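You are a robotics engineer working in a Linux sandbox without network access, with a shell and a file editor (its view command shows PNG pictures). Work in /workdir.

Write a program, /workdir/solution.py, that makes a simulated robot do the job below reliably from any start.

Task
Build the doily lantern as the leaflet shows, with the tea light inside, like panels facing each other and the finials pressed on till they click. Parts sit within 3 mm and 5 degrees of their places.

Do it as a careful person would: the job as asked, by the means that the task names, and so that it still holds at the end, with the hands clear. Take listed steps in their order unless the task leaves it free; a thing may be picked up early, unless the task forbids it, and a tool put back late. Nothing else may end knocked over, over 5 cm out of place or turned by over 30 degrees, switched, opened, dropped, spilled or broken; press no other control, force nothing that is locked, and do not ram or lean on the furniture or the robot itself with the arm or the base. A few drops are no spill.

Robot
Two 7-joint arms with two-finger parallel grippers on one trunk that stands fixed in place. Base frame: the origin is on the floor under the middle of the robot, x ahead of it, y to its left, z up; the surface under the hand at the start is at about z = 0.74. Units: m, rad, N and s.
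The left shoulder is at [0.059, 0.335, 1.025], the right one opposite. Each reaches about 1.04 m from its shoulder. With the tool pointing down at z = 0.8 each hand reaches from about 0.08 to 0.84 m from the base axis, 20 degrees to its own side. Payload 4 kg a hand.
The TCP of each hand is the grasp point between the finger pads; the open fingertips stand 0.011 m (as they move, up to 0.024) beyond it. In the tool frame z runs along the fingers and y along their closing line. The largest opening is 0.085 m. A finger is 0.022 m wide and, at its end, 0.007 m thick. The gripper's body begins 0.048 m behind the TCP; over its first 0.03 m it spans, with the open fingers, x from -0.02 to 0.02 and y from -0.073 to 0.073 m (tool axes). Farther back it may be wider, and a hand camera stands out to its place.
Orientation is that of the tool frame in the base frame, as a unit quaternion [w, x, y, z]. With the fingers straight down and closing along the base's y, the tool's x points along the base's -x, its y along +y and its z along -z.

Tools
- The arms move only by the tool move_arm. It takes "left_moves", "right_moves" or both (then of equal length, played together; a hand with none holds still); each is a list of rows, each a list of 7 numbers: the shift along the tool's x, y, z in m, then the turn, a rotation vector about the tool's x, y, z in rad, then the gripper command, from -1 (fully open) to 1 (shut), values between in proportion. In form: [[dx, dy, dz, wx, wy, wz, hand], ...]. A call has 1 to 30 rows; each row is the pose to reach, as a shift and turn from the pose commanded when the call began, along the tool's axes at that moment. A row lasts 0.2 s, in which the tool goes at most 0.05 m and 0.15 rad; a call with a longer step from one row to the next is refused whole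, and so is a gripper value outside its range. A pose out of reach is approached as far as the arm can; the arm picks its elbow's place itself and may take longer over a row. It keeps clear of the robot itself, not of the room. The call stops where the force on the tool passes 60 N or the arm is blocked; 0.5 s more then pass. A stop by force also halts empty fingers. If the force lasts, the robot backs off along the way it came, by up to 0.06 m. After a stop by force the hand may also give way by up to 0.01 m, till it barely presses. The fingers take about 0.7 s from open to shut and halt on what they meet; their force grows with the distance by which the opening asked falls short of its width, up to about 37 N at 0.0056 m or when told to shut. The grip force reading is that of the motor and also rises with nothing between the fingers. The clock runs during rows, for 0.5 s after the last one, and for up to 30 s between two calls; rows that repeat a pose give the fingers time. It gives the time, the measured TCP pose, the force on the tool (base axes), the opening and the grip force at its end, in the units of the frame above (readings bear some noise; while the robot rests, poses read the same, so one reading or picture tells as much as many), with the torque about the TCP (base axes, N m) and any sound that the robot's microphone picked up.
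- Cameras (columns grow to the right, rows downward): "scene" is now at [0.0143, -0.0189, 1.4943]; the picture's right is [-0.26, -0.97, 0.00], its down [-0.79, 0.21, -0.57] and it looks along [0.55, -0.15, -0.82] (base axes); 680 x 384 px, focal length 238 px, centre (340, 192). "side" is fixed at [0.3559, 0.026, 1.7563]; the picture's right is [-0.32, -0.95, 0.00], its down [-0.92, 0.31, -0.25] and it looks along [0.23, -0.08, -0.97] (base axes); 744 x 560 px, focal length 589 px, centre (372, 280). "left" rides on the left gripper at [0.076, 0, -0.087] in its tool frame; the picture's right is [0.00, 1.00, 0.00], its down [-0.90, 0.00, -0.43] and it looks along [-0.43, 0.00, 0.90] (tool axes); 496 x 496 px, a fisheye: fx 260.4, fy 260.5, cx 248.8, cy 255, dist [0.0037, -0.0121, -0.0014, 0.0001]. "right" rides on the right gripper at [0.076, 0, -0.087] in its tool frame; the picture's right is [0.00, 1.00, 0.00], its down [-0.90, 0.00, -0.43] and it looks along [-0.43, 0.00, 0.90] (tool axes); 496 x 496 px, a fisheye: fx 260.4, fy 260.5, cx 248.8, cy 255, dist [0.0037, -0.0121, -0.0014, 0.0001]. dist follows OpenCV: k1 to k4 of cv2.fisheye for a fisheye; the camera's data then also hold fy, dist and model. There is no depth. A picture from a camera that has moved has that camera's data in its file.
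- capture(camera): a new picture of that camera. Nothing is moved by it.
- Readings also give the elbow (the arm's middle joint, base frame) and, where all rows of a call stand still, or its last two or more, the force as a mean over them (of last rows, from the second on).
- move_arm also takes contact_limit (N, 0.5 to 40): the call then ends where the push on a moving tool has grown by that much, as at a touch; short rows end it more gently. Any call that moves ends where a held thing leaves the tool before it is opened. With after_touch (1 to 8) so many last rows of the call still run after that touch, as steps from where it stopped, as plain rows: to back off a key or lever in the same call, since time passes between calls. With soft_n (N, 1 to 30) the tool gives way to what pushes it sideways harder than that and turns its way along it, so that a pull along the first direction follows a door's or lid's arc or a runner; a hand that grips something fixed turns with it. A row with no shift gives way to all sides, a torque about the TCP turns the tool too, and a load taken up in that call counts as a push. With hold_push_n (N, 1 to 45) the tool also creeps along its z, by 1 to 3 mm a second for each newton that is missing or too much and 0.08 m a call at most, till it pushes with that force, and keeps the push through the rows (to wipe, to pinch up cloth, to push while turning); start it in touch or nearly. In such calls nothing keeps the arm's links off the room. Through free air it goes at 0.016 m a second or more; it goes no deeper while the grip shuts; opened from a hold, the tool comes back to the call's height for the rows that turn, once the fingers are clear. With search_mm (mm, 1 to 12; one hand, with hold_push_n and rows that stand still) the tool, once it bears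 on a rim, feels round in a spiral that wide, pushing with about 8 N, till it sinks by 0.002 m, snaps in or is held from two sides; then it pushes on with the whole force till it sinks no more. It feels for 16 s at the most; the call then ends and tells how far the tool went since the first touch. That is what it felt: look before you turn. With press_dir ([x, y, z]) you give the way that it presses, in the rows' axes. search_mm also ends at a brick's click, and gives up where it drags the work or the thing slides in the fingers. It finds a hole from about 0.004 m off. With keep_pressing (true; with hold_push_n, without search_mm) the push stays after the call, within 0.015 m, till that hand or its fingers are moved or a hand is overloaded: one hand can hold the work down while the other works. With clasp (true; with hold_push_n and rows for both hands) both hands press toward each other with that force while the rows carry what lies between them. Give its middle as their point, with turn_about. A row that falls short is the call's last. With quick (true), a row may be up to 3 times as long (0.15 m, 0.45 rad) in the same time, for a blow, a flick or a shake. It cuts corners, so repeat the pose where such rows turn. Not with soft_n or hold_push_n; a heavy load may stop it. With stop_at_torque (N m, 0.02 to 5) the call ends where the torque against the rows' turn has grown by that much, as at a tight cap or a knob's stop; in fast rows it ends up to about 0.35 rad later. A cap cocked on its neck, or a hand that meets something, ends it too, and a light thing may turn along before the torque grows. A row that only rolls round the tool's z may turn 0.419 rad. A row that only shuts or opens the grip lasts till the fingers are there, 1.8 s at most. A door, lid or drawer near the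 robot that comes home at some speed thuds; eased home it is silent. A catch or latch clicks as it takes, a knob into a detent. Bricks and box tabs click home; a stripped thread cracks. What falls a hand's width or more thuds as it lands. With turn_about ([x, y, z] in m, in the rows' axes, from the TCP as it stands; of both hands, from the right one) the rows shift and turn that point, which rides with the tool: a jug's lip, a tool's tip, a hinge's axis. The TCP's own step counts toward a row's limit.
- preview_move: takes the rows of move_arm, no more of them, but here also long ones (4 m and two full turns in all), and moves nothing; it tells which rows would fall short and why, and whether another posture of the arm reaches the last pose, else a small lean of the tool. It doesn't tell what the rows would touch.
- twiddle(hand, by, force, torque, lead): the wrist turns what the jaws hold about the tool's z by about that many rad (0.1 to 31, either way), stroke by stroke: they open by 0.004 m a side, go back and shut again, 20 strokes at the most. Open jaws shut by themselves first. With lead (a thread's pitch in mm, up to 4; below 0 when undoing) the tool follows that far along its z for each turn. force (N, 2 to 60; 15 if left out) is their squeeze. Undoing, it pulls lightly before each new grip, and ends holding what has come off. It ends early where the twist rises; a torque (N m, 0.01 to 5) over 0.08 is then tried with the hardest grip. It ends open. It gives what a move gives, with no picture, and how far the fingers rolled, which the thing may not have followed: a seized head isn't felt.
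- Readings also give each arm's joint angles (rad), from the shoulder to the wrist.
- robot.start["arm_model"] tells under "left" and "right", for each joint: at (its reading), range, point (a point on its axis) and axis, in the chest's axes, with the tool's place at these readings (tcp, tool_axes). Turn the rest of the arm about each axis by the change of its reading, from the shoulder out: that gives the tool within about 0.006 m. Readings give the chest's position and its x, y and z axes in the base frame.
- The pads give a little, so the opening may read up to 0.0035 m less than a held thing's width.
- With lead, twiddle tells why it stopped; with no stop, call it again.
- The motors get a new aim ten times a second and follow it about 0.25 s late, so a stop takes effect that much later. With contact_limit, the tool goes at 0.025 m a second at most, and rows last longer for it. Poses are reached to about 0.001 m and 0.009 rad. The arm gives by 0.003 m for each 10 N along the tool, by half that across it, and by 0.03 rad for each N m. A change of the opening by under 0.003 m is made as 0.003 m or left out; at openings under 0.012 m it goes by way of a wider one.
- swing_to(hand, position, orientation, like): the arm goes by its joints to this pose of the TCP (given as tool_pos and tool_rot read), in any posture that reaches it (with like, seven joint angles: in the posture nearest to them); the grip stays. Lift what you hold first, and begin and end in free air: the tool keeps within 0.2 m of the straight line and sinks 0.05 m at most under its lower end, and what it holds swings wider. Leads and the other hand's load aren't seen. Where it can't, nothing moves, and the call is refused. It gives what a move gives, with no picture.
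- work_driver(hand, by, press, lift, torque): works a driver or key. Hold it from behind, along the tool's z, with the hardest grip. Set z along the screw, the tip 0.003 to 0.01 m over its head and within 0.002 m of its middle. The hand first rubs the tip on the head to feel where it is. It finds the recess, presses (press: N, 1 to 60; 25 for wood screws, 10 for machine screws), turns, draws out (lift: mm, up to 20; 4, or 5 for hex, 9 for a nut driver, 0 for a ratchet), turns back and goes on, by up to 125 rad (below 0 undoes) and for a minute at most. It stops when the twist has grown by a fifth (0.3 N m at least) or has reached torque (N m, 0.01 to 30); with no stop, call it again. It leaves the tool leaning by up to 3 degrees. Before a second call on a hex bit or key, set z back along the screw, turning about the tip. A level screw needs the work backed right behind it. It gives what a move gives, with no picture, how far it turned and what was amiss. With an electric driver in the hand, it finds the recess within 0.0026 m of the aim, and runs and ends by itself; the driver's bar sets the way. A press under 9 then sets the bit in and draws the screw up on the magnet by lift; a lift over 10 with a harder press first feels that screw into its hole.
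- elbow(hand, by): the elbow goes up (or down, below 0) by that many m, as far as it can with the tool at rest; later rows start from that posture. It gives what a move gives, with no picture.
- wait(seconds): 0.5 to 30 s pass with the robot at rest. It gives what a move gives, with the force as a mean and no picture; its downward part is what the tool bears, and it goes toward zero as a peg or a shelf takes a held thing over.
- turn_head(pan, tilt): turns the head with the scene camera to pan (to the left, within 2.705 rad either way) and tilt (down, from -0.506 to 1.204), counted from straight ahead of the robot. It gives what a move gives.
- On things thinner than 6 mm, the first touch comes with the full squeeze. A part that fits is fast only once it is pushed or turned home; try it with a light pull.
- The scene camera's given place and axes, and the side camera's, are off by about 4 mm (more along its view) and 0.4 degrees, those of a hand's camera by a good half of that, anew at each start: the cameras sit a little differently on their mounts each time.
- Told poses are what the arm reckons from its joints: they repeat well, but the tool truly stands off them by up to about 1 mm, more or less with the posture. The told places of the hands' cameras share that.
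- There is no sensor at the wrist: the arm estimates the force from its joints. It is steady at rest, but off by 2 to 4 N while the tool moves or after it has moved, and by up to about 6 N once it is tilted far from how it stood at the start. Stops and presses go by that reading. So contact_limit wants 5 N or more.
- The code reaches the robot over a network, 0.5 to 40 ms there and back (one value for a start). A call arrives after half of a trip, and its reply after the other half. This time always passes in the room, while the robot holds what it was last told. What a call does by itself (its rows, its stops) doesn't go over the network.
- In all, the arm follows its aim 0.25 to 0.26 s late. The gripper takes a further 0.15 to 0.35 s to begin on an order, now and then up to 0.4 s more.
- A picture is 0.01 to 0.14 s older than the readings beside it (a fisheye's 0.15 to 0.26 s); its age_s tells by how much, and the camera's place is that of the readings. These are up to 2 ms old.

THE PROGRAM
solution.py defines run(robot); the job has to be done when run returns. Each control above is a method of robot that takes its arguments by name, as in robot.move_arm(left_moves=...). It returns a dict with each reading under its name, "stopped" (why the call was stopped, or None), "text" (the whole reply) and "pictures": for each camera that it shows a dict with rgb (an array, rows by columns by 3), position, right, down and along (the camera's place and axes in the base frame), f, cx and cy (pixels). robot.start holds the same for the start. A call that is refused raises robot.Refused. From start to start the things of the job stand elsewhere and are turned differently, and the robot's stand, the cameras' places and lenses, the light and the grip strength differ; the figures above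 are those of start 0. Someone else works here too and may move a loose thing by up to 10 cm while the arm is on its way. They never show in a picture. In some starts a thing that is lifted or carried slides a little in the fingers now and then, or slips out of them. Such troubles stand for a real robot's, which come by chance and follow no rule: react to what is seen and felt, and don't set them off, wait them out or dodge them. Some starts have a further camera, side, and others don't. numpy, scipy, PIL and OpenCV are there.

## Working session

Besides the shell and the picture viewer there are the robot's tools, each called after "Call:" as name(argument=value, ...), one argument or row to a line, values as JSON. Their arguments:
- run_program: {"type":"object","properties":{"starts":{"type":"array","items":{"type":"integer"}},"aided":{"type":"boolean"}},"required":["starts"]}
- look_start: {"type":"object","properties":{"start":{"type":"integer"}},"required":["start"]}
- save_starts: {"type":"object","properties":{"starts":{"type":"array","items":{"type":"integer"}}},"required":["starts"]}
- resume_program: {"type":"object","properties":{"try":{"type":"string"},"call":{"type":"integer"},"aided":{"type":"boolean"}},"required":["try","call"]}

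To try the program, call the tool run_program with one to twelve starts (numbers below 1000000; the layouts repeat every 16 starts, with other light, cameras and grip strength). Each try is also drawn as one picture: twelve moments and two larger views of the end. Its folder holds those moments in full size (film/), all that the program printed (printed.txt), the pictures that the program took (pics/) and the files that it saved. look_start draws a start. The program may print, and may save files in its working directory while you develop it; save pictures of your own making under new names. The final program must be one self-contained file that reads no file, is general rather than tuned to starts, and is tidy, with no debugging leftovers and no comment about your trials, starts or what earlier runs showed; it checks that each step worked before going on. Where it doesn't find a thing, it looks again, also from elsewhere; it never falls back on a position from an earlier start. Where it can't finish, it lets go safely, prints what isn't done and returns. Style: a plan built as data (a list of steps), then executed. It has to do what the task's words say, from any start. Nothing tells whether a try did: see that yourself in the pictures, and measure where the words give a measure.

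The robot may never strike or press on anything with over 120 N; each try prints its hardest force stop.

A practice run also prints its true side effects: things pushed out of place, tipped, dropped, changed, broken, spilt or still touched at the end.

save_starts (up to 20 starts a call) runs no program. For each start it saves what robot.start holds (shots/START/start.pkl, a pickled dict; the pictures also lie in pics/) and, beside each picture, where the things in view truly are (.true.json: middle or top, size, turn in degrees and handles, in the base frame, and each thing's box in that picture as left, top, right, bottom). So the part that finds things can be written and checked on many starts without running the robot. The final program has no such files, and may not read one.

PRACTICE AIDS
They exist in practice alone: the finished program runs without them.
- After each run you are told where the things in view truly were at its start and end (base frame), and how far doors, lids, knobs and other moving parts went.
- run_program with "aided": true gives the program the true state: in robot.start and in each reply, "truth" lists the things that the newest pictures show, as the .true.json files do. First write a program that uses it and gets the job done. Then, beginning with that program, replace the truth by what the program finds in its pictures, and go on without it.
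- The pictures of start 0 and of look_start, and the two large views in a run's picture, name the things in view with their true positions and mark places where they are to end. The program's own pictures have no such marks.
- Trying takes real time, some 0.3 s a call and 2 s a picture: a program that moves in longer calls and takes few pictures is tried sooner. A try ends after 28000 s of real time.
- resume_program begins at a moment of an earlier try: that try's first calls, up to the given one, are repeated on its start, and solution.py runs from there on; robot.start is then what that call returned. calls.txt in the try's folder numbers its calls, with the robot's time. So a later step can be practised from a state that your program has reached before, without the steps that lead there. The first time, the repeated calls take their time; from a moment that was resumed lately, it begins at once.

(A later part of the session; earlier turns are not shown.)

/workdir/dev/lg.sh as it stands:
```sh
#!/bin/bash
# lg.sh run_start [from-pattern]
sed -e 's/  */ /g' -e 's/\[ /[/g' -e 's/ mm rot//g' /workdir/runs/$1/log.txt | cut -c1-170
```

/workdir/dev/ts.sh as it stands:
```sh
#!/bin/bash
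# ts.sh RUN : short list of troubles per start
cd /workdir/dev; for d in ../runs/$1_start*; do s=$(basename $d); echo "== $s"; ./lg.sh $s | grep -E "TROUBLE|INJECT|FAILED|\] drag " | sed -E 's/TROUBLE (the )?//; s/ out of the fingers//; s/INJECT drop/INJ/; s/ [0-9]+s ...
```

Call:
run_program(
  starts=[42,43,44,45,46,47],
)

```text
start 42: the program ran to its end; ended at 1013 s after 592 calls; force stops 0; side effects: none; picture: runs/029_start42/film.png
truly, at the start (base frame, m): lantern base middle [0.764, -0.032, 0.757], turned 176.0 degrees; lantern post middle [0.73, 0.262, 0.819], turned 94.0 degrees; lantern post middle [0.734, 0.214, 0.819], turned 94.0 degrees; lantern post middle [0.737, 0.166, 0.819], turned 4.0 degrees; lantern post middle [0.741, 0.118, 0.819], turned -86.0 degrees; tea light middle [0.631, -0.202, 0.758], turned -56.0 degrees; doily panel middle [0.528, 0.198, 0.799], turned 21.0 degrees; doily panel middle [0.556, 0.127, 0.799], turned 21.0 degrees; doily panel middle [0.542, 0.162, 0.799], turned 21.0 degrees; doily panel middle [0.569, 0.091, 0.799], turned 21.0 degrees; lantern roof middle [0.767, -0.227, 0.764], turned 30.0 degrees; brass finial middle [0.521, -0.356, 0.748], turned 22.0 degrees; brass finial middle [0.543, -0.03, 0.748], turned 122.0 degrees; brass finial middle [0.586, -0.141, 0.748], turned 43.0 degrees; brass finial middle [0.542, -0.296, 0.748], turned -45.0 degrees; letter l block middle [0.61, 0.355, 0.756], turned -97.0 degrees
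truly, at the end (base frame, m): lantern base middle [0.409, -0.06, 0.757], turned 90.0 degrees; lantern post middle [0.456, -0.105, 0.822], turned 90.0 degrees; lantern post middle [0.455, -0.013, 0.822], turned -180.0 degrees; lantern post middle [0.364, -0.106, 0.822], turned 0.0 degrees; lantern post middle [0.363, -0.014, 0.822], turned -90.0 degrees; tea light middle [0.41, -0.059, 0.786], turned -75.0 degrees; doily panel middle [0.455, -0.059, 0.822], turned 91.0 degrees; doily panel middle [0.409, -0.014, 0.822], turned 1.0 degrees; doily panel middle [0.363, -0.06, 0.822], turned -90.0 degrees; doily panel middle [0.41, -0.105, 0.822], turned -180.0 degrees; lantern roof middle [0.41, -0.06, 0.902], turned -90.0 degrees; brass finial middle [0.456, -0.106, 0.897], turned -76.0 degrees; brass finial middle [0.363, -0.014, 0.897], turned 45.0 degrees; brass finial middle [0.364, -0.106, 0.897], turned -59.0 degrees; brass finial middle [0.455, -0.013, 0.897], turned 151.0 degrees; letter l block middle [0.61, 0.355, 0.756], turned -97.0 degrees
The lantern is built.

start 43: the program ran to its end; ended at 951 s after 557 calls; force stops 0; side effects: none; picture: runs/029_start43/film.png
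truly, at the start (base frame, m): lantern base middle [0.411, -0.054, 0.757], turned 45.0 degrees; lantern post middle [0.728, 0.231, 0.819], turned 70.0 degrees; lantern post middle [0.711, 0.186, 0.819], turned 70.0 degrees; lantern post middle [0.695, 0.141, 0.819], turned -20.0 degrees; lantern post middle [0.678, 0.096, 0.819], turned -110.0 degrees; tea light middle [0.518, -0.328, 0.758], turned 153.0 degrees; doily panel middle [0.574, 0.222, 0.799], turned -15.0 degrees; doily panel middle [0.555, 0.148, 0.799], turned -15.0 degrees; doily panel middle [0.565, 0.185, 0.799], turned -15.0 degrees; doily panel middle [0.545, 0.111, 0.799], turned -15.0 degrees; lantern roof middle [0.729, -0.264, 0.764], turned 63.0 degrees; brass finial middle [0.62, -0.054, 0.748], turned 98.0 degrees; brass finial middle [0.382, -0.258, 0.748], turned 108.0 degrees; brass finial middle [0.633, -0.129, 0.748], turned 104.0 degrees; brass finial middle [0.598, -0.172, 0.748], turned 46.0 degrees; letter l block middle [0.56, 0.355, 0.756], turned -97.0 degrees
truly, at the end (base frame, m): lantern base middle [0.44, -0.046, 0.757], turned 90.0 degrees; lantern post middle [0.394, 0.0, 0.822], turned -90.0 degrees; lantern post middle [0.394, -0.092, 0.822], turned 0.0 degrees; lantern post middle [0.486, 0.001, 0.822], turned -180.0 degrees; lantern post middle [0.486, -0.091, 0.822], turned 90.0 degrees; tea light middle [0.44, -0.045, 0.786], turned -156.0 degrees; doily panel middle [0.486, -0.045, 0.822], turned 90.0 degrees; doily panel middle [0.44, 0.001, 0.822], turned 1.0 degrees; doily panel middle [0.394, -0.046, 0.822], turned -90.0 degrees; doily panel middle [0.44, -0.092, 0.822], turned -180.0 degrees; lantern roof middle [0.44, -0.046, 0.902], turned 90.0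 degrees; brass finial middle [0.486, 0.001, 0.897], turned 76.0 degrees; brass finial middle [0.394, 0.0, 0.897], turned 75.0 degrees; brass finial middle [0.485, -0.091, 0.897], turned -75.0 degrees; brass finial middle [0.394, -0.092, 0.897], turned -58.0 degrees; letter l block middle [0.56, 0.355, 0.756], turned -97.0 degrees
The lantern is built.

start 44: the program ran to its end; ended at 1127 s after 621 calls; force stops 0; side effects: none; picture: runs/029_start44/film.png
truly, at the start (base frame, m): lantern base middle [0.567, -0.085, 0.757], turned -61.0 degrees; lantern post middle [0.732, 0.228, 0.819], turned 72.0 degrees; lantern post middle [0.717, 0.182, 0.819], turned 72.0 degrees; lantern post middle [0.702, 0.137, 0.819], turned -18.0 degrees; lantern post middle [0.686, 0.091, 0.819], turned -108.0 degrees; tea light middle [0.723, -0.085, 0.758], turned -123.0 degrees; doily panel middle [0.511, 0.206, 0.799], turned 31.0 degrees; doily panel middle [0.551, 0.141, 0.799], turned 31.0 degrees; doily panel middle [0.531, 0.174, 0.799], turned 31.0 degrees; doily panel middle [0.571, 0.109, 0.799], turned 31.0 degrees; lantern roof middle [0.568, -0.424, 0.764], turned -140.0 degrees; brass finial middle [0.717, -0.217, 0.748], turned -162.0 degrees; brass finial middle [0.692, -0.157, 0.748], turned 147.0 degrees; brass finial middle [0.73, -0.008, 0.748], turned -64.0 degrees; brass finial middle [0.485, -0.255, 0.748], turned -175.0 degrees; panel rack middle [0.539, 0.16, 0.749], turned -59.0 degrees
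truly, at the end (base frame, m): lantern base middle [0.486, -0.075, 0.757], turned -90.0 degrees; lantern post middle [0.439, -0.029, 0.822], turned -90.0 degrees; lantern post middle [0.44, -0.121, 0.822], turned 0.0 degrees; lantern post middle [0.531, -0.029, 0.822], turned -180.0 degrees; lantern post middle [0.532, -0.121, 0.822], turned 90.0 degrees; tea light middle [0.486, -0.075, 0.786], turned 16.0 degrees; doily panel middle [0.532, -0.075, 0.822], turned 90.0 degrees; doily panel middle [0.486, -0.029, 0.822], turned -180.0 degrees; doily panel middle [0.44, -0.075, 0.822], turned -90.0 degrees; doily panel middle [0.486, -0.121, 0.822], turned 180.0 degrees; lantern roof middle [0.486, -0.075, 0.902], turned 0.0 degrees; brass finial middle [0.531, -0.029, 0.897], turned 132.0 degrees; brass finial middle [0.532, -0.121, 0.897], turned -89.0 degrees; brass finial middle [0.439, -0.029, 0.897], turned 147.0 degrees; brass finial middle [0.44, -0.121, 0.897], turned 122.0 degrees; letter l block middle [0.56, 0.355, 0.756], turned -97.0 degrees
The lantern is built.

start 45: the program ran to its end; ended at 938 s after 541 calls; force stops 0; side effects: none; picture: runs/029_start45/film.png
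truly, at the start (base frame, m): lantern base middle [0.52, -0.043, 0.757], turned 179.0 degrees; lantern post middle [0.732, 0.202, 0.819], turned 117.0 degrees; lantern post middle [0.754, 0.159, 0.819], turned 117.0 degrees; lantern post middle [0.776, 0.116, 0.819], turned 27.0 degrees; lantern post middle [0.798, 0.074, 0.819], turned -63.0 degrees; tea light middle [0.495, -0.184, 0.758], turned 118.0 degrees; doily panel middle [0.467, 0.232, 0.799], turned 37.0 degrees; doily panel middle [0.512, 0.171, 0.799], turned 37.0 degrees; doily panel middle [0.49, 0.202, 0.799], turned 37.0 degrees; doily panel middle [0.535, 0.141, 0.799], turned 37.0 degrees; lantern roof middle [0.708, -0.211, 0.764], turned 102.0 degrees; brass finial middle [0.673, -0.371, 0.748], turned 70.0 degrees; brass finial middle [0.405, -0.223, 0.748], turned -140.0 degrees; brass finial middle [0.46, -0.239, 0.748], turned 53.0 degrees; brass finial middle [0.63, -0.099, 0.748], turned 146.0 degrees; panel rack middle [0.499, 0.189, 0.749], turned -53.0 degrees
truly, at the end (base frame, m): lantern base middle [0.455, -0.045, 0.757], turned -180.0 degrees; lantern post middle [0.501, -0.091, 0.822], turned 90.0 degrees; lantern post middle [0.501, 0.001, 0.822], turned -180.0 degrees; lantern post middle [0.409, -0.091, 0.822], turned 0.0 degrees; lantern post middle [0.409, 0.001, 0.823], turned -90.0 degrees; tea light middle [0.455, -0.046, 0.786], turned -14.0 degrees; doily panel middle [0.501, -0.045, 0.823], turned 90.0 degrees; doily panel middle [0.455, 0.001, 0.823], turned -180.0 degrees; doily panel middle [0.409, -0.046, 0.823], turned 90.0 degrees; doily panel middle [0.455, -0.091, 0.823], turned 180.0 degrees; lantern roof middle [0.455, -0.045, 0.902], turned 0.0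 degrees; brass finial middle [0.502, -0.092, 0.897], turned -90.0 degrees; brass finial middle [0.408, 0.002, 0.897], turned 91.0 degrees; brass finial middle [0.409, -0.091, 0.897], turned -75.0 degrees; brass finial middle [0.501, 0.001, 0.897], turned 77.0 degrees; letter l block middle [0.56, 0.405, 0.756], turned -97.0 degrees
The lantern is built.

start 46: the program ran to its end; ended at 942 s after 547 calls; force stops 0; side effects: none; picture: runs/029_start46/film.png
truly, at the start (base frame, m): lantern base middle [0.516, -0.161, 0.757], turned -31.0 degrees; lantern post middle [0.685, 0.155, 0.819], turned 110.0 degrees; lantern post middle [0.702, 0.11, 0.819], turned 110.0 degrees; lantern post middle [0.718, 0.065, 0.819], turned 20.0 degrees; lantern post middle [0.734, 0.02, 0.819], turned -70.0 degrees; tea light middle [0.694, -0.064, 0.758], turned -171.0 degrees; doily panel middle [0.528, 0.112, 0.799], turned 17.0 degrees; doily panel middle [0.55, 0.039, 0.799], turned 17.0 degrees; doily panel middle [0.539, 0.076, 0.799], turned 17.0 degrees; doily panel middle [0.561, 0.003, 0.799], turned 17.0 degrees; lantern roof middle [0.681, -0.396, 0.764], turned 178.0 degrees; brass finial middle [0.547, -0.518, 0.748], turned 78.0 degrees; brass finial middle [0.639, -0.153, 0.748], turned -63.0 degrees; brass finial middle [0.658, -0.22, 0.748], turned -18.0 degrees; brass finial middle [0.575, -0.389, 0.748], turned -128.0 degrees; letter l block middle [0.56, 0.255, 0.756], turned -97.0 degrees
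truly, at the end (base frame, m): lantern base middle [0.455, -0.18, 0.757], turned 0.0 degrees; lantern post middle [0.501, -0.226, 0.822], turned 90.0 degrees; lantern post middle [0.501, -0.134, 0.822], turned -180.0 degrees; lantern post middle [0.409, -0.226, 0.822], turned 0.0 degrees; lantern post middle [0.409, -0.134, 0.822], turned -90.0 degrees; tea light middle [0.455, -0.18, 0.786], turned -30.0 degrees; doily panel middle [0.409, -0.18, 0.822], turned -90.0 degrees; doily panel middle [0.455, -0.134, 0.822], turned 0.0 degrees; doily panel middle [0.501, -0.18, 0.822], turned -90.0 degrees; doily panel middle [0.456, -0.226, 0.822], turned -180.0 degrees; lantern roof middle [0.455, -0.18, 0.902], turned -180.0 degrees; brass finial middle [0.501, -0.226, 0.897], turned -89.0 degrees; brass finial middle [0.501, -0.134, 0.897], turned 131.0 degrees; brass finial middle [0.409, -0.134, 0.897], turned 135.0 degrees; brass finial middle [0.409, -0.226, 0.897], turned -92.0 degrees; letter a block middle [0.56, 0.365, 0.756], turned 2.0 degrees
The lantern is built.

start 47: the program ran to its end; ended at 928 s after 561 calls; force stops 0; side effects: none; picture: runs/029_start47/film.png
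truly, at the start (base frame, m): lantern base middle [0.601, -0.001, 0.757], turned 19.0 degrees; lantern post middle [0.742, 0.26, 0.819], turned 122.0 degrees; lantern post middle [0.768, 0.219, 0.819], turned 122.0 degrees; lantern post middle [0.793, 0.178, 0.819], turned 32.0 degrees; lantern post middle [0.818, 0.137, 0.819], turned -58.0 degrees; tea light middle [0.408, -0.158, 0.758], turned -161.0 degrees; doily panel middle [0.521, 0.318, 0.799], turned 32.0 degrees; doily panel middle [0.562, 0.254, 0.799], turned 32.0 degrees; doily panel middle [0.542, 0.286, 0.799], turned 32.0 degrees; doily panel middle [0.582, 0.222, 0.799], turned 32.0 degrees; lantern roof middle [0.703, -0.279, 0.764], turned -99.0 degrees; brass finial middle [0.567, -0.2, 0.748], turned 7.0 degrees; brass finial middle [0.518, -0.287, 0.748], turned -64.0 degrees; brass finial middle [0.733, -0.086, 0.748], turned -178.0 degrees; brass finial middle [0.492, -0.03, 0.748], turned -89.0 degrees; panel rack middle [0.55, 0.273, 0.749], turned -58.0 degrees
truly, at the end (base frame, m): lantern base middle [0.485, -0.031, 0.757], turned 0.0 degrees; lantern post middle [0.531, -0.077, 0.822], turned 90.0 degrees; lantern post middle [0.531, 0.015, 0.822], turned 180.0 degrees; lantern post middle [0.439, -0.076, 0.822], turned 0.0 degrees; lantern post middle [0.439, 0.015, 0.822], turned -90.0 degrees; tea light middle [0.485, -0.031, 0.786], turned 80.0 degrees; doily panel middle [0.531, -0.03, 0.822], turned 90.0 degrees; doily panel middle [0.485, 0.016, 0.822], turned 180.0 degrees; doily panel middle [0.439, -0.03, 0.822], turned 90.0 degrees; doily panel middle [0.485, -0.076, 0.822], turned 180.0 degrees; lantern roof middle [0.485, -0.03, 0.902], turned 90.0 degrees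; brass finial middle [0.439, -0.076, 0.897], turned -60.0 degrees; brass finial middle [0.531, 0.015, 0.897], turned 136.0 degrees; brass finial middle [0.531, -0.077, 0.897], turned -90.0 degrees; brass finial middle [0.439, 0.016, 0.897], turned -175.0 degrees; letter l block middle [0.56, 0.455, 0.756], turned -97.0 degrees
The lantern is built.
```

```bash
cd /workdir; dev/ts.sh 029 | cut -c1-170 | head -50
```

```text
== 029_start42
[294] pink panel does not sit in its place;[413] finial is not where it was;
== 029_start43

== 029_start44
[144] post slipped;[483] finial slipped;[502] finial is not where it was;
== 029_start45

== 029_start46

== 029_start47
```

View /workdir/runs/029_start44/film.png

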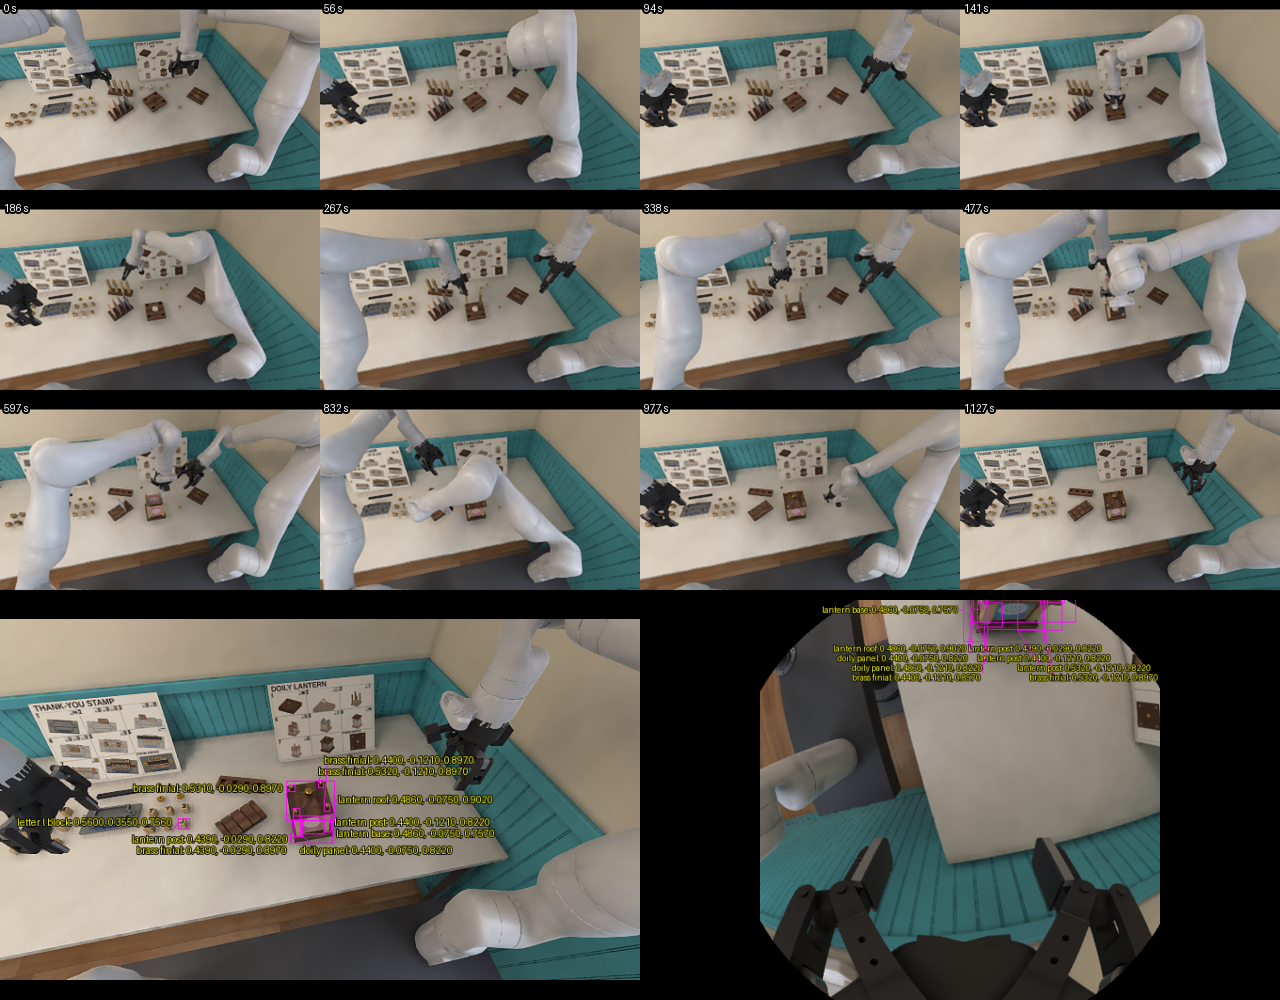

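```bash
cd /workdir; dev/lg.sh 029_start42 | grep -v " match " | grep -B4 -A5 "TROUBLE" | grep -v -e settle | cut -c1-150; echo; dev/lg.sh 029_start44 | grep -v " match " | sed -n '/^\[483 /,/^\[530 /p' | grep -v -e settle | cut -c1-150 | head -16; for s in 42 43 44 45 46 47; do dev/lg.sh 029_start$s | grep " placed " | grep -v finial | awk '{for(i=3;i<=NF;i++) if ($i ~ /^[01]\.[0-9][0-9]$/) {printf "%s ", $i; break}} END {print ""}'; done
```

```text
[289 44s] peck pink panel 1 [-0.41 -0.01 104.11] [-0.25 0.46 -0.06] [-0.7 0.5 0.7]
[290 44s] lowered pink panel 1 [-0.13 -0.69 0.51] [-0.25 0.46 -0.23] [-0.9 1.3 5. ]
[294 45s] placed pink panel 0.29 [0.01 -0.2 4.96] [0.39 -0.43 0.3 ] 
[294 45s] TROUBLE the pink panel does not sit in its place
[305 49s] refound pink panel [0.363 -0.06 0.824] [363. -59.71 769.31] [-0.16 0.05 -89.85] 0.76
[305 49s] == slide in a blue panel
[305 49s] choose blue panel ('left', 2) 0.34
[309 50s] confirm blue panel 0.88 0.97 [0.35 0.78 -0.01] [-0.01 0.01 -0.15]
[315 50s] rack standing 0.94 hanging 0.45 risen 17.5 [-0.13 0.21 0.18] [0.03 -0.01 -0.22]
--
[406 61s] placed roof 0.84 [0.42 1.19 1.43] [-0.3 -0.05 0.17] 
[406 61s] == press on a finial
[406 63s] choose finial ('right', 2) 0.75
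[413 63s] confirm finial 0.00 0.00 [0. 0. 0.] [0. 0. 0.]
[413 63s] TROUBLE the finial is not where it was
[423 65s] refound finial [0.571 -0.357 0.748] [563.65 -349.16 747.72] [42.06 81.02 -28.87] 0.96
[429 66s] refound finial [0.571 -0.357 0.748] [563.54 -349.42 747.7 ] [41.16 81.39 -27.92] 0.97
[429 68s] choose finial ('right', 3) 0.89
[432 68s] confirm finial 0.89 0.92 [0.02 -0.38 0.19] [1.61 -0. -0. ]
[444 70s] slips 0.42 0.45 [0.83 0.29 -0.83] [1.65 -6.33 -0.01]

[483 73s] TROUBLE the finial slipped out of the fingers
[493 74s] review base [0.56 -0.44 0.57] [-0.13 0.15 0.17]
[493 75s] refound finial [0.491 -0.263 0.748] [501.51 -263.61 747.99] [-121.21 -5.7 120.62] 0.96
[499 77s] refound finial [0.491 -0.263 0.748] [502. -263.54 748.07] [123.86 -13.58 -124.47] 0.94
[499 78s] choose finial ('right', 2) 1.32
[502 78s] confirm finial 0.02 0.04 [0.06 0.36 0.01] [-2. 0.32 0. ]
[502 78s] TROUBLE the finial is not where it was
[512 80s] review base [0.08 -0.11 0.3 ] [-0.05 0.09 0.11]
[512 81s] refound finial [0.524 -0.328 0.748] [535.02 -328.05 747.99] [-123.39 -12.1 123.78] 0.97
[518 82s] refound finial [0.524 -0.328 0.748] [535.2 -327.88 748.09] [-123.72 -13.15 124.27] 0.96
[518 83s] choose finial ('right', 3) 1.35
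[521 83s] confirm finial 0.90 0.92 [0.12 -0.45 0.08] [-1.18 -0.19 0. ]
[535 85s] slips 0.74 0.74 [0.2 -0.39 0.11] [-2.94 -0.71 -0. ]
[535 85s] measure finial 0.74 [0.3 -1.04 0.45] [-0.55 -0.15 0. ] | 0.75 [0.19 -1.51 0.34] [-0. -0.02 -0.09]
[539 85s] measure finial 0.48 [0.01 -0.02 -0.13] [-0.51 -0.12 -0. ] | 0.75 [0.11 -0.25 -0.33] [-0. -0. 0.01]
[543 85s] peck finial 0 [-0.08 0.29 6.22] [0.01 0.14 0.11] [3.4 -0.3 0.4]
0.88 0.83 0.90 0.90 0.94 0.88 0.29 0.95 0.92 0.84 
0.87 0.94 0.96 0.92 0.92 0.89 0.65 0.95 0.93 0.92 
0.87 0.90 0.89 0.84 0.84 0.56 0.94 0.92 0.95 
0.84 0.90 0.91 0.89 0.92 0.92 0.57 0.96 0.98 0.90 
0.86 0.80 0.89 0.91 0.92 0.78 0.57 0.93 0.99 0.90 
0.84 0.93 0.93 0.89 0.92 0.82 0.76 0.97 0.98 0.97 
```

```bash
cd /workdir/dev; export OMP_NUM_THREADS=1; python final.py /workdir/solution.py; cp /workdir/solution.py /workdir/dev/bak7/final_solution.py; sed -n 1,32p ../solution.py; echo ...; grep -n "#" ../solution.py | grep -v "^[0-9]*:# -----" ; echo ...; grep -n -E "print\(|open\(|pickle|log\(|truth|import |\.json|dev\b" ../solution.py; tail -32 ../solution.py
```

```text
2406 lines
no docstring: []
"""Builds the doily lantern: base, tea light, four posts, two pink and two blue panels, roof and four finials.

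The hands' cameras find the parts by colour and measure them by fitting their outlines. Each part is gripped in a
way that suits both where it lies and where it has to go, lined up by sight from two sides, and lowered by feel.
What was moved or dropped on the way is looked for again. The steps of the job are listed in PLAN, at the end.
"""
import contextlib
import functools
import itertools

import cv2
import numpy as np
from scipy import ndimage
from scipy.linalg import block_diag
from scipy.spatial import ConvexHull, cKDTree
from scipy.spatial.transform import Rotation

MM = 0.001
DEG = np.pi / 180
TABLE = 0.74
EX, EY, EZ = np.eye(3)


# ---------------------------------------------------------------- poses (4 x 4 matrices)

def rotation(vector):
    return Rotation.from_rotvec(vector).as_matrix()


def rotvec(R):
    return Rotation.from_matrix(R[:3, :3]).as_rotvec()

...
1842:            way.cost += 4  # The lower fingertip meets the table before it meets the panel's edge.
2268:    # ---- the steps
...
7:import contextlib
8:import functools
9:import itertools
11:import cv2
12:import numpy as np
13:from scipy import ndimage
14:from scipy.linalg import block_diag
15:from scipy.spatial import ConvexHull, cKDTree
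16:from scipy.spatial.transform import Rotation
393:        u, w, light = np.log(g / r), np.log(b / g), np.maximum(r, b)
408:        light = np.log(self.image.mean(2) + .1)
2403:            print(f'Stopped, because {trouble}. Not done:', '; '.join(step[0] for step in PLAN[k:]))
2405:    print('The lantern is built.')
                if trouble:
                    self.recover(trouble)
                return action(self, *arguments)
            except Trouble as error:
                trouble = error.with_traceback(None)
        raise trouble


PLAN = [('find the parts', Builder.survey),
        ('choose where to build', Builder.choose_site),
        ('make room for the base', Builder.make_room),
        ('set the base within reach', Builder.site_base),
        ('make room round the base', Builder.make_room),
        ('put the tea light in the ring', Builder.install, 'tea light', 0),
        *[('stand a post in its socket', Builder.install, 'post', k) for k in (1, 2, 0, 3)],
        *[('slide in a pink panel', Builder.install, 'pink panel', k) for k in (1, 3)],
        *[('slide in a blue panel', Builder.install, 'blue panel', k) for k in (0, 2)],
        ('lay the roof on the pins', Builder.install, 'roof', 0),
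        *[('press on a finial', Builder.cap, k) for k in (1, 2, 0, 3)],
        ('take the hands away', Builder.finish)]


def run(robot):
    builder = Builder(robot)
    for k, (_, action, *arguments) in enumerate(PLAN):
        try:
            builder.perform(action, arguments)
        except Exception as trouble:
            builder.give_up()
            print(f'Stopped, because {trouble}. Not done:', '; '.join(step[0] for step in PLAN[k:]))
            return
    print('The lantern is built.')
```

Call:
run_program(
  starts=[48,49,50,51,52,53],
)

```text
start 48: the program ran to its end; ended at 1358 s after 695 calls; force stops 0; side effects: none; picture: runs/030_start48/film.png
truly, at the start (base frame, m): lantern base middle [0.626, -0.103, 0.757], turned 41.0 degrees; lantern post middle [0.692, 0.212, 0.819], turned 79.0 degrees; lantern post middle [0.682, 0.165, 0.819], turned 79.0 degrees; lantern post middle [0.673, 0.117, 0.819], turned -11.0 degrees; lantern post middle [0.663, 0.07, 0.819], turned -101.0 degrees; tea light middle [0.368, -0.041, 0.758], turned 164.0 degrees; doily panel middle [0.564, 0.157, 0.799], turned -7.0 degrees; doily panel middle [0.555, 0.082, 0.799], turned -7.0 degrees; doily panel middle [0.56, 0.119, 0.799], turned -7.0 degrees; doily panel middle [0.55, 0.044, 0.799], turned -7.0 degrees; lantern roof middle [0.591, -0.419, 0.764], turned -133.0 degrees; brass finial middle [0.64, -0.275, 0.748], turned -36.0 degrees; brass finial middle [0.48, -0.257, 0.748], turned 160.0 degrees; brass finial middle [0.472, -0.056, 0.748], turned -75.0 degrees; brass finial middle [0.724, -0.247, 0.748], turned 25.0 degrees; panel rack middle [0.558, 0.103, 0.749], turned -97.0 degrees
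truly, at the end (base frame, m): lantern base middle [0.5, -0.121, 0.757], turned 90.0 degrees; lantern post middle [0.546, -0.076, 0.822], turned 179.0 degrees; lantern post middle [0.454, -0.075, 0.822], turned -90.0 degrees; lantern post middle [0.454, -0.167, 0.822], turned 0.0 degrees; lantern post middle [0.546, -0.168, 0.822], turned 89.0 degrees; tea light middle [0.5, -0.121, 0.786], turned -45.0 degrees; doily panel middle [0.454, -0.121, 0.822], turned 90.0 degrees; doily panel middle [0.501, -0.075, 0.822], turned 180.0 degrees; doily panel middle [0.546, -0.122, 0.822], turned 89.0 degrees; doily panel middle [0.5, -0.167, 0.822], turned 0.0 degrees; lantern roof middle [0.5, -0.121, 0.902], turned 89.0 degrees; brass finial middle [0.546, -0.168, 0.897], turned 104.0 degrees; brass finial middle [0.454, -0.167, 0.897], turned -74.0 degrees; brass finial middle [0.546, -0.076, 0.897], turned 115.0 degrees; brass finial middle [0.454, -0.075, 0.897], turned 117.0 degrees; letter l block middle [0.51, 0.355, 0.756], turned -97.0 degrees
The lantern is built.

start 49: the program ran to its end; ended at 1247 s after 681 calls; force stops 0; side effects: none; picture: runs/030_start49/film.png
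truly, at the start (base frame, m): lantern base middle [0.656, -0.07, 0.757], turned -23.0 degrees; lantern post middle [0.76, 0.255, 0.819], turned 70.0 degrees; lantern post middle [0.743, 0.21, 0.819], turned 70.0 degrees; lantern post middle [0.727, 0.165, 0.819], turned -20.0 degrees; lantern post middle [0.711, 0.119, 0.819], turned -110.0 degrees; tea light middle [0.567, -0.196, 0.758], turned -26.0 degrees; doily panel middle [0.541, 0.177, 0.799], turned -7.0 degrees; doily panel middle [0.531, 0.102, 0.799], turned -7.0 degrees; doily panel middle [0.536, 0.14, 0.799], turned -7.0 degrees; doily panel middle [0.527, 0.064, 0.799], turned -7.0 degrees; lantern roof middle [0.709, -0.294, 0.764], turned 18.0 degrees; brass finial middle [0.771, -0.085, 0.748], turned -128.0 degrees; brass finial middle [0.468, -0.085, 0.748], turned -112.0 degrees; brass finial middle [0.687, -0.185, 0.748], turned -34.0 degrees; brass finial middle [0.502, -0.385, 0.748], turned -137.0 degrees; panel rack middle [0.534, 0.124, 0.749], turned -97.0 degrees
truly, at the end (base frame, m): lantern base middle [0.455, -0.09, 0.757], turned 90.0 degrees; lantern post middle [0.409, -0.043, 0.822], turned -90.0 degrees; lantern post middle [0.408, -0.136, 0.822], turned 0.0 degrees; lantern post middle [0.501, -0.044, 0.822], turned 180.0 degrees; lantern post middle [0.501, -0.136, 0.822], turned 90.0 degrees; tea light middle [0.455, -0.09, 0.786], turned -25.0 degrees; doily panel middle [0.501, -0.09, 0.822], turned -90.0 degrees; doily panel middle [0.455, -0.044, 0.822], turned 180.0 degrees; doily panel middle [0.409, -0.089, 0.822], turned -91.0 degrees; doily panel middle [0.455, -0.136, 0.822], turned 0.0 degrees; lantern roof middle [0.455, -0.09, 0.902], turned 90.0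 degrees; brass finial middle [0.501, -0.136, 0.897], turned -90.0 degrees; brass finial middle [0.501, -0.043, 0.897], turned 119.0 degrees; brass finial middle [0.409, -0.043, 0.897], turned 135.0 degrees; brass finial middle [0.408, -0.136, 0.897], turned 123.0 degrees; letter l block middle [0.56, 0.355, 0.756], turned -97.0 degrees
The lantern is built.

start 50: the program ran to its end; ended at 1006 s after 558 calls; force stops 0; side effects: none; picture: runs/030_start50/film.png
truly, at the start (base frame, m): lantern base middle [0.452, -0.012, 0.757], turned -66.0 degrees; lantern post middle [0.767, 0.269, 0.819], turned 76.0 degrees; lantern post middle [0.755, 0.222, 0.819], turned 76.0 degrees; lantern post middle [0.744, 0.175, 0.819], turned -14.0 degrees; lantern post middle [0.733, 0.129, 0.819], turned -104.0 degrees; tea light middle [0.635, -0.244, 0.758], turned 26.0 degrees; doily panel middle [0.579, 0.246, 0.799], turned 8.0 degrees; doily panel middle [0.589, 0.17, 0.799], turned 8.0 degrees; doily panel middle [0.584, 0.208, 0.799], turned 8.0 degrees; doily panel middle [0.594, 0.133, 0.799], turned 8.0 degrees; lantern roof middle [0.753, 0.014, 0.764], turned -91.0 degrees; brass finial middle [0.698, -0.148, 0.748], turned -87.0 degrees; brass finial middle [0.677, -0.1, 0.748], turned 43.0 degrees; brass finial middle [0.491, -0.162, 0.748], turned 162.0 degrees; brass finial middle [0.6, -0.135, 0.748], turned 59.0 degrees; panel rack middle [0.587, 0.192, 0.749], turned -82.0 degrees
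truly, at the end (base frame, m): lantern base middle [0.452, -0.011, 0.757], turned -66.0 degrees; lantern post middle [0.428, -0.072, 0.822], turned 24.0 degrees; lantern post middle [0.391, 0.012, 0.822], turned -66.0 degrees; lantern post middle [0.475, 0.049, 0.822], turned -157.0 degrees; lantern post middle [0.512, -0.035, 0.822], turned 114.0 degrees; doily panel middle [0.494, 0.007, 0.822], turned -66.0 degrees; doily panel middle [0.433, 0.031, 0.822], turned -157.0 degrees; doily panel middle [0.409, -0.029, 0.822], turned -66.0 degrees; doily panel middle [0.471, -0.053, 0.822], turned -156.0 degrees; lantern roof middle [0.452, -0.011, 0.902], turned 24.0 degrees; brass finial middle [0.428, -0.072, 0.897], turned -66.0 degrees; brass finial middle [0.391, 0.013, 0.897], turned -147.0 degrees; brass finial middle [0.475, 0.049, 0.897], turned 76.0 degrees; brass finial middle [0.513, -0.035, 0.897], turned -70.0 degrees; letter l block middle [0.56, 0.405, 0.756], turned -97.0 degrees; letter o block middle [0.56, 0.46, 0.756], turned -84.0 degrees
The lantern is built.

start 51: the program ran to its end; ended at 1195 s after 671 calls; force stops 0; side effects: none; picture: runs/030_start51/film.png
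truly, at the start (base frame, m): lantern base middle [0.655, -0.078, 0.757], turned -4.0 degrees; lantern post middle [0.687, 0.245, 0.819], turned 124.0 degrees; lantern post middle [0.713, 0.205, 0.819], turned 124.0 degrees; lantern post middle [0.74, 0.165, 0.819], turned 34.0 degrees; lantern post middle [0.767, 0.126, 0.819], turned -56.0 degrees; tea light middle [0.77, -0.401, 0.758], turned 168.0 degrees; doily panel middle [0.519, 0.201, 0.799], turned -13.0 degrees; doily panel middle [0.503, 0.127, 0.799], turned -13.0 degrees; doily panel middle [0.511, 0.164, 0.799], turned -13.0 degrees; doily panel middle [0.494, 0.09, 0.799], turned -13.0 degrees; lantern roof middle [0.74, -0.242, 0.764], turned 102.0 degrees; brass finial middle [0.553, 0.002, 0.748], turned 143.0 degrees; brass finial middle [0.561, -0.204, 0.748], turned 130.0 degrees; brass finial middle [0.771, -0.095, 0.748], turned 56.0 degrees; brass finial middle [0.474, 0.021, 0.748], turned 56.0 degrees; panel rack middle [0.507, 0.148, 0.749], turned -103.0 degrees
truly, at the end (base frame, m): lantern base middle [0.425, -0.149, 0.757], turned -180.0 degrees; lantern post middle [0.471, -0.195, 0.822], turned 90.0 degrees; lantern post middle [0.471, -0.103, 0.822], turned -180.0 degrees; lantern post middle [0.38, -0.195, 0.822], turned 0.0 degrees; lantern post middle [0.379, -0.104, 0.822], turned -90.0 degrees; tea light middle [0.425, -0.15, 0.786], turned -21.0 degrees; doily panel middle [0.471, -0.149, 0.822], turned 90.0 degrees; doily panel middle [0.425, -0.103, 0.822], turned -179.0 degrees; doily panel middle [0.379, -0.15, 0.822], turned -90.0 degrees; doily panel middle [0.426, -0.195, 0.822], turned -180.0 degrees; lantern roof middle [0.426, -0.149, 0.902], turned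 -90.0 degrees; brass finial middle [0.471, -0.194, 0.897], turned -105.0 degrees; brass finial middle [0.38, -0.195, 0.897], turned -93.0 degrees; brass finial middle [0.379, -0.104, 0.897], turned 151.0 degrees; brass finial middle [0.471, -0.103, 0.897], turned 57.0 degrees; letter l block middle [0.56, 0.355, 0.756], turned -97.0 degrees
The lantern is built.

start 52: the program ran to its end; ended at 981 s after 569 calls; force stops 0; side effects: none; picture: runs/030_start52/film.png
truly, at the start (base frame, m): lantern base middle [0.61, -0.069, 0.757], turned 58.0 degrees; lantern post middle [0.695, 0.273, 0.819], turned 94.0 degrees; lantern post middle [0.698, 0.225, 0.819], turned 94.0 degrees; lantern post middle [0.701, 0.177, 0.819], turned 4.0 degrees; lantern post middle [0.704, 0.129, 0.819], turned -86.0 degrees; tea light middle [0.367, 0.037, 0.758], turned -81.0 degrees; doily panel middle [0.481, 0.237, 0.799], turned 7.0 degrees; doily panel middle [0.49, 0.161, 0.799], turned 7.0 degrees; doily panel middle [0.485, 0.199, 0.799], turned 7.0 degrees; doily panel middle [0.495, 0.124, 0.799], turned 7.0 degrees; lantern roof middle [0.498, -0.325, 0.764], turned -5.0 degrees; brass finial middle [0.656, -0.201, 0.748], turned -171.0 degrees; brass finial middle [0.59, -0.202, 0.748], turned -83.0 degrees; brass finial middle [0.7, -0.232, 0.748], turned 141.0 degrees; brass finial middle [0.398, -0.074, 0.748], turned 127.0 degrees; panel rack middle [0.487, 0.183, 0.749], turned -83.0 degrees
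truly, at the end (base frame, m): lantern base middle [0.575, -0.029, 0.757], turned 0.0 degrees; lantern post middle [0.621, -0.075, 0.822], turned 90.0 degrees; lantern post middle [0.621, 0.017, 0.822], turned -180.0 degrees; lantern post middle [0.529, -0.076, 0.822], turned 0.0 degrees; lantern post middle [0.529, 0.017, 0.822], turned -90.0 degrees; tea light middle [0.576, -0.03, 0.786], turned 130.0 degrees; doily panel middle [0.622, -0.029, 0.822], turned 90.0 degrees; doily panel middle [0.576, 0.017, 0.822], turned -180.0 degrees; doily panel middle [0.529, -0.03, 0.822], turned 90.0 degrees; doily panel middle [0.576, -0.076, 0.822], turned 180.0 degrees; lantern roof middle [0.575, -0.029, 0.902], turned 90.0 degrees; brass finial middle [0.529, 0.017, 0.897], turned 165.0 degrees; brass finial middle [0.621, -0.075, 0.897], turned -87.0 degrees; brass finial middle [0.529, -0.076, 0.897], turned -95.0 degrees; brass finial middle [0.621, 0.017, 0.897], turned 89.0 degrees; letter l block middle [0.51, 0.405, 0.756], turned -97.0 degrees
The lantern is built.

start 53: the program ran to its end; ended at 898 s after 533 calls; force stops 0; side effects: none; picture: runs/030_start53/film.png
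truly, at the start (base frame, m): lantern base middle [0.385, 0.074, 0.757], turned -91.0 degrees; lantern post middle [0.659, 0.289, 0.819], turned 120.0 degrees; lantern post middle [0.683, 0.247, 0.819], turned 120.0 degrees; lantern post middle [0.707, 0.205, 0.819], turned 30.0 degrees; lantern post middle [0.731, 0.164, 0.819], turned -60.0 degrees; tea light middle [0.621, 0.091, 0.758], turned -5.0 degrees; doily panel middle [0.477, 0.325, 0.799], turned 19.0 degrees; doily panel middle [0.501, 0.253, 0.799], turned 19.0 degrees; doily panel middle [0.489, 0.289, 0.799], turned 19.0 degrees; doily panel middle [0.514, 0.217, 0.799], turned 19.0 degrees; lantern roof middle [0.62, -0.235, 0.764], turned 173.0 degrees; brass finial middle [0.702, -0.082, 0.748], turned 84.0 degrees; brass finial middle [0.629, -0.131, 0.748], turned -140.0 degrees; brass finial middle [0.575, -0.08, 0.748], turned -142.0 degrees; brass finial middle [0.721, 0.0, 0.748], turned 133.0 degrees; panel rack middle [0.494, 0.274, 0.749], turned -71.0 degrees
truly, at the end (base frame, m): lantern base middle [0.425, -0.059, 0.757], turned -90.0 degrees; lantern post middle [0.472, -0.105, 0.822], turned 90.0 degrees; lantern post middle [0.471, -0.013, 0.822], turned -180.0 degrees; lantern post middle [0.38, -0.105, 0.822], turned 0.0 degrees; lantern post middle [0.379, -0.013, 0.822], turned -90.0 degrees; tea light middle [0.426, -0.059, 0.786], turned 12.0 degrees; doily panel middle [0.471, -0.059, 0.823], turned -90.0 degrees; doily panel middle [0.425, -0.013, 0.823], turned 0.0 degrees; doily panel middle [0.379, -0.059, 0.823], turned 91.0 degrees; doily panel middle [0.426, -0.105, 0.823], turned -180.0 degrees; lantern roof middle [0.426, -0.059, 0.902], turned -90.0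 degrees; brass finial middle [0.38, -0.105, 0.897], turned -165.0 degrees; brass finial middle [0.472, -0.105, 0.897], turned -88.0 degrees; brass finial middle [0.379, -0.012, 0.897], turned 89.0 degrees; brass finial middle [0.471, -0.013, 0.897], turned 73.0 degrees; letter l block middle [0.51, 0.455, 0.756], turned -97.0 degrees
The lantern is built.
```

```bash
cd /workdir; ls runs/030_start50; ls runs/030_start50/pics | grep png | tail -42 | tr '\n' ' '; head -5 runs/030_start50/calls.txt; cat runs/030_start50/printed.txt; cmp solution.py dev/bak7/final_solution.py && echo same; sed -n 1,20p dev/mont.py
```

```text
calls.txt
film
film.png
pics
printed.txt
solution.py
368_right.png 374_left.png 385_left.png 386_right.png 390_left.png 391_right.png 398_left.png 399_right.png 403_right.png 416_right.png 417_left.png 420_right.png 421_left.png 433_right.png 434_left.png 451_left.png 465_left.png 466_right.png 469_left.png 470_right.png 480_left.png 481_right.png 496_right.png 508_right.png 509_left.png 512_right.png 513_left.png 523_right.png 524_left.png 536_right.png 547_right.png 550_right.png 554_left.png 558_right.png 562_right.png 565_right.png 578_right.png 579_left.png 582_right.png 583_left.png 596_right.png 597_left.png 1 3.0 s swing_to
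2 8.1 s swing_to
3 8.1 s capture
4 11.4 s swing_to
5 11.4 s capture
The lantern is built.
same
import sys,cv2,numpy as np
out=sys.argv[1]; cols=int(sys.argv[2]); sc=float(sys.argv[3]); fs=sys.argv[4:]
ims=[]
for f in fs:
    crop=None
    if '@' in f: f,c=f.split('@'); crop=list(map(int,c.split(',')))
    im=cv2.imread(f)
    if crop: im=im[crop[1]:crop[3],crop[0]:crop[2]]
    ims.append(cv2.resize(im,None,fx=sc,fy=sc,interpolation=cv2.INTER_CUBIC if sc>1 else cv2.INTER_AREA))
h=max(i.shape[0] for i in ims); w=max(i.shape[1] for i in ims)
rows=(len(ims)+cols-1)//cols
M=np.zeros((rows*h,cols*w,3),np.uint8)
for k,i in enumerate(ims): M[k//cols*h:k//cols*h+i.shape[0],k%cols*w:k%cols*w+i.shape[1]]=i
cv2.imwrite(out,M)
```

View /workdir/runs/030_start50/film.png

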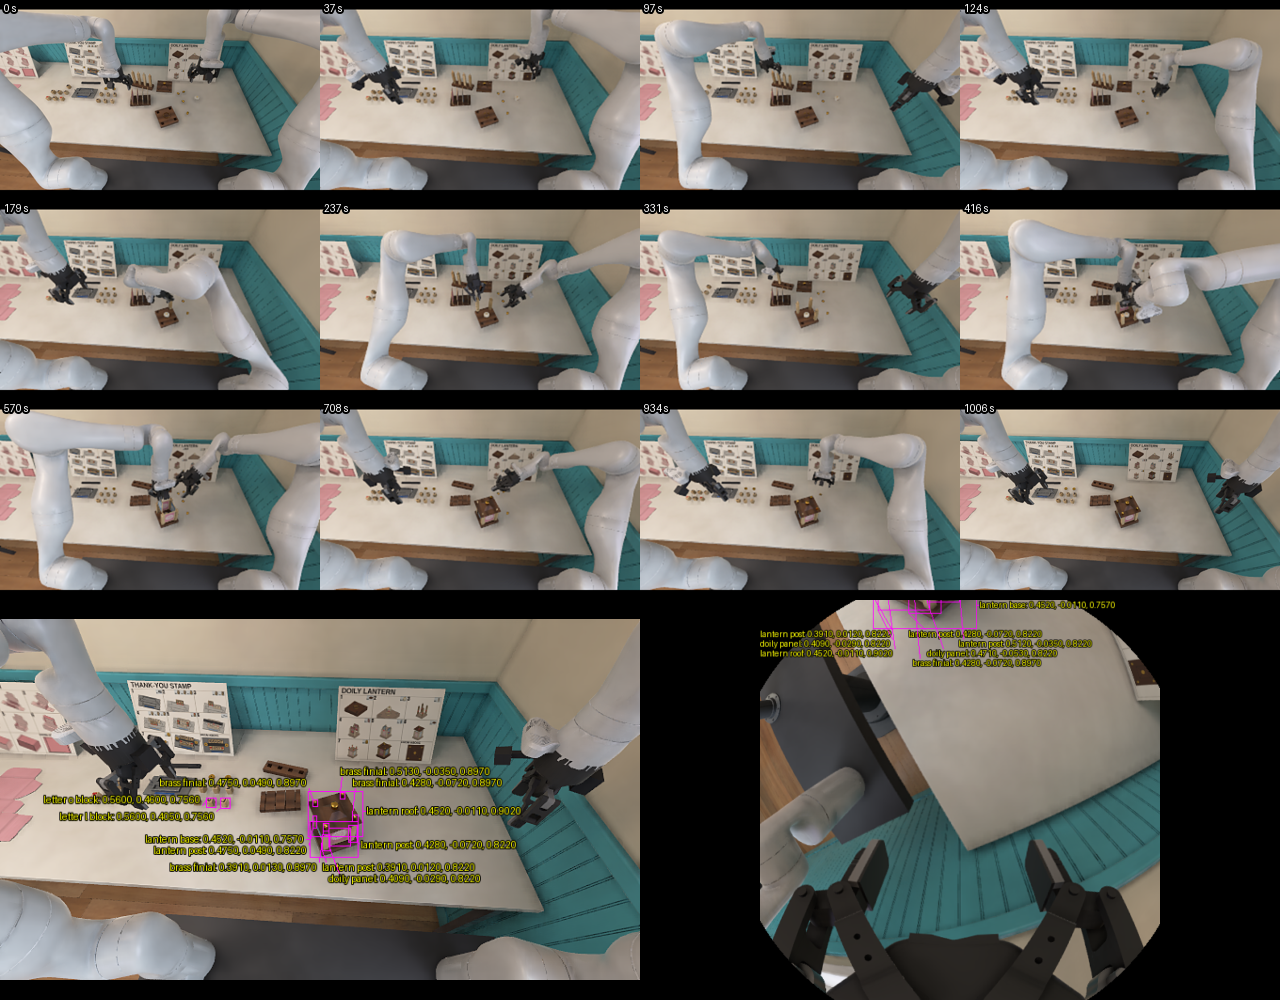

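```bash
cd /workdir/runs/030_start50/pics; python /workdir/dev/mont.py /tmp/a.png 3 0.9 $(ls *.png | awk -F_ '$1>=340 && $1<=391' | tail -9); ls *.png | awk -F_ '$1>=340 && $1<=391' | tail -9 | tr '\n' ' '
```

```text
360_left.png 361_right.png 367_left.png 368_right.png 374_left.png 385_left.png 386_right.png 390_left.png 391_right.png 
```

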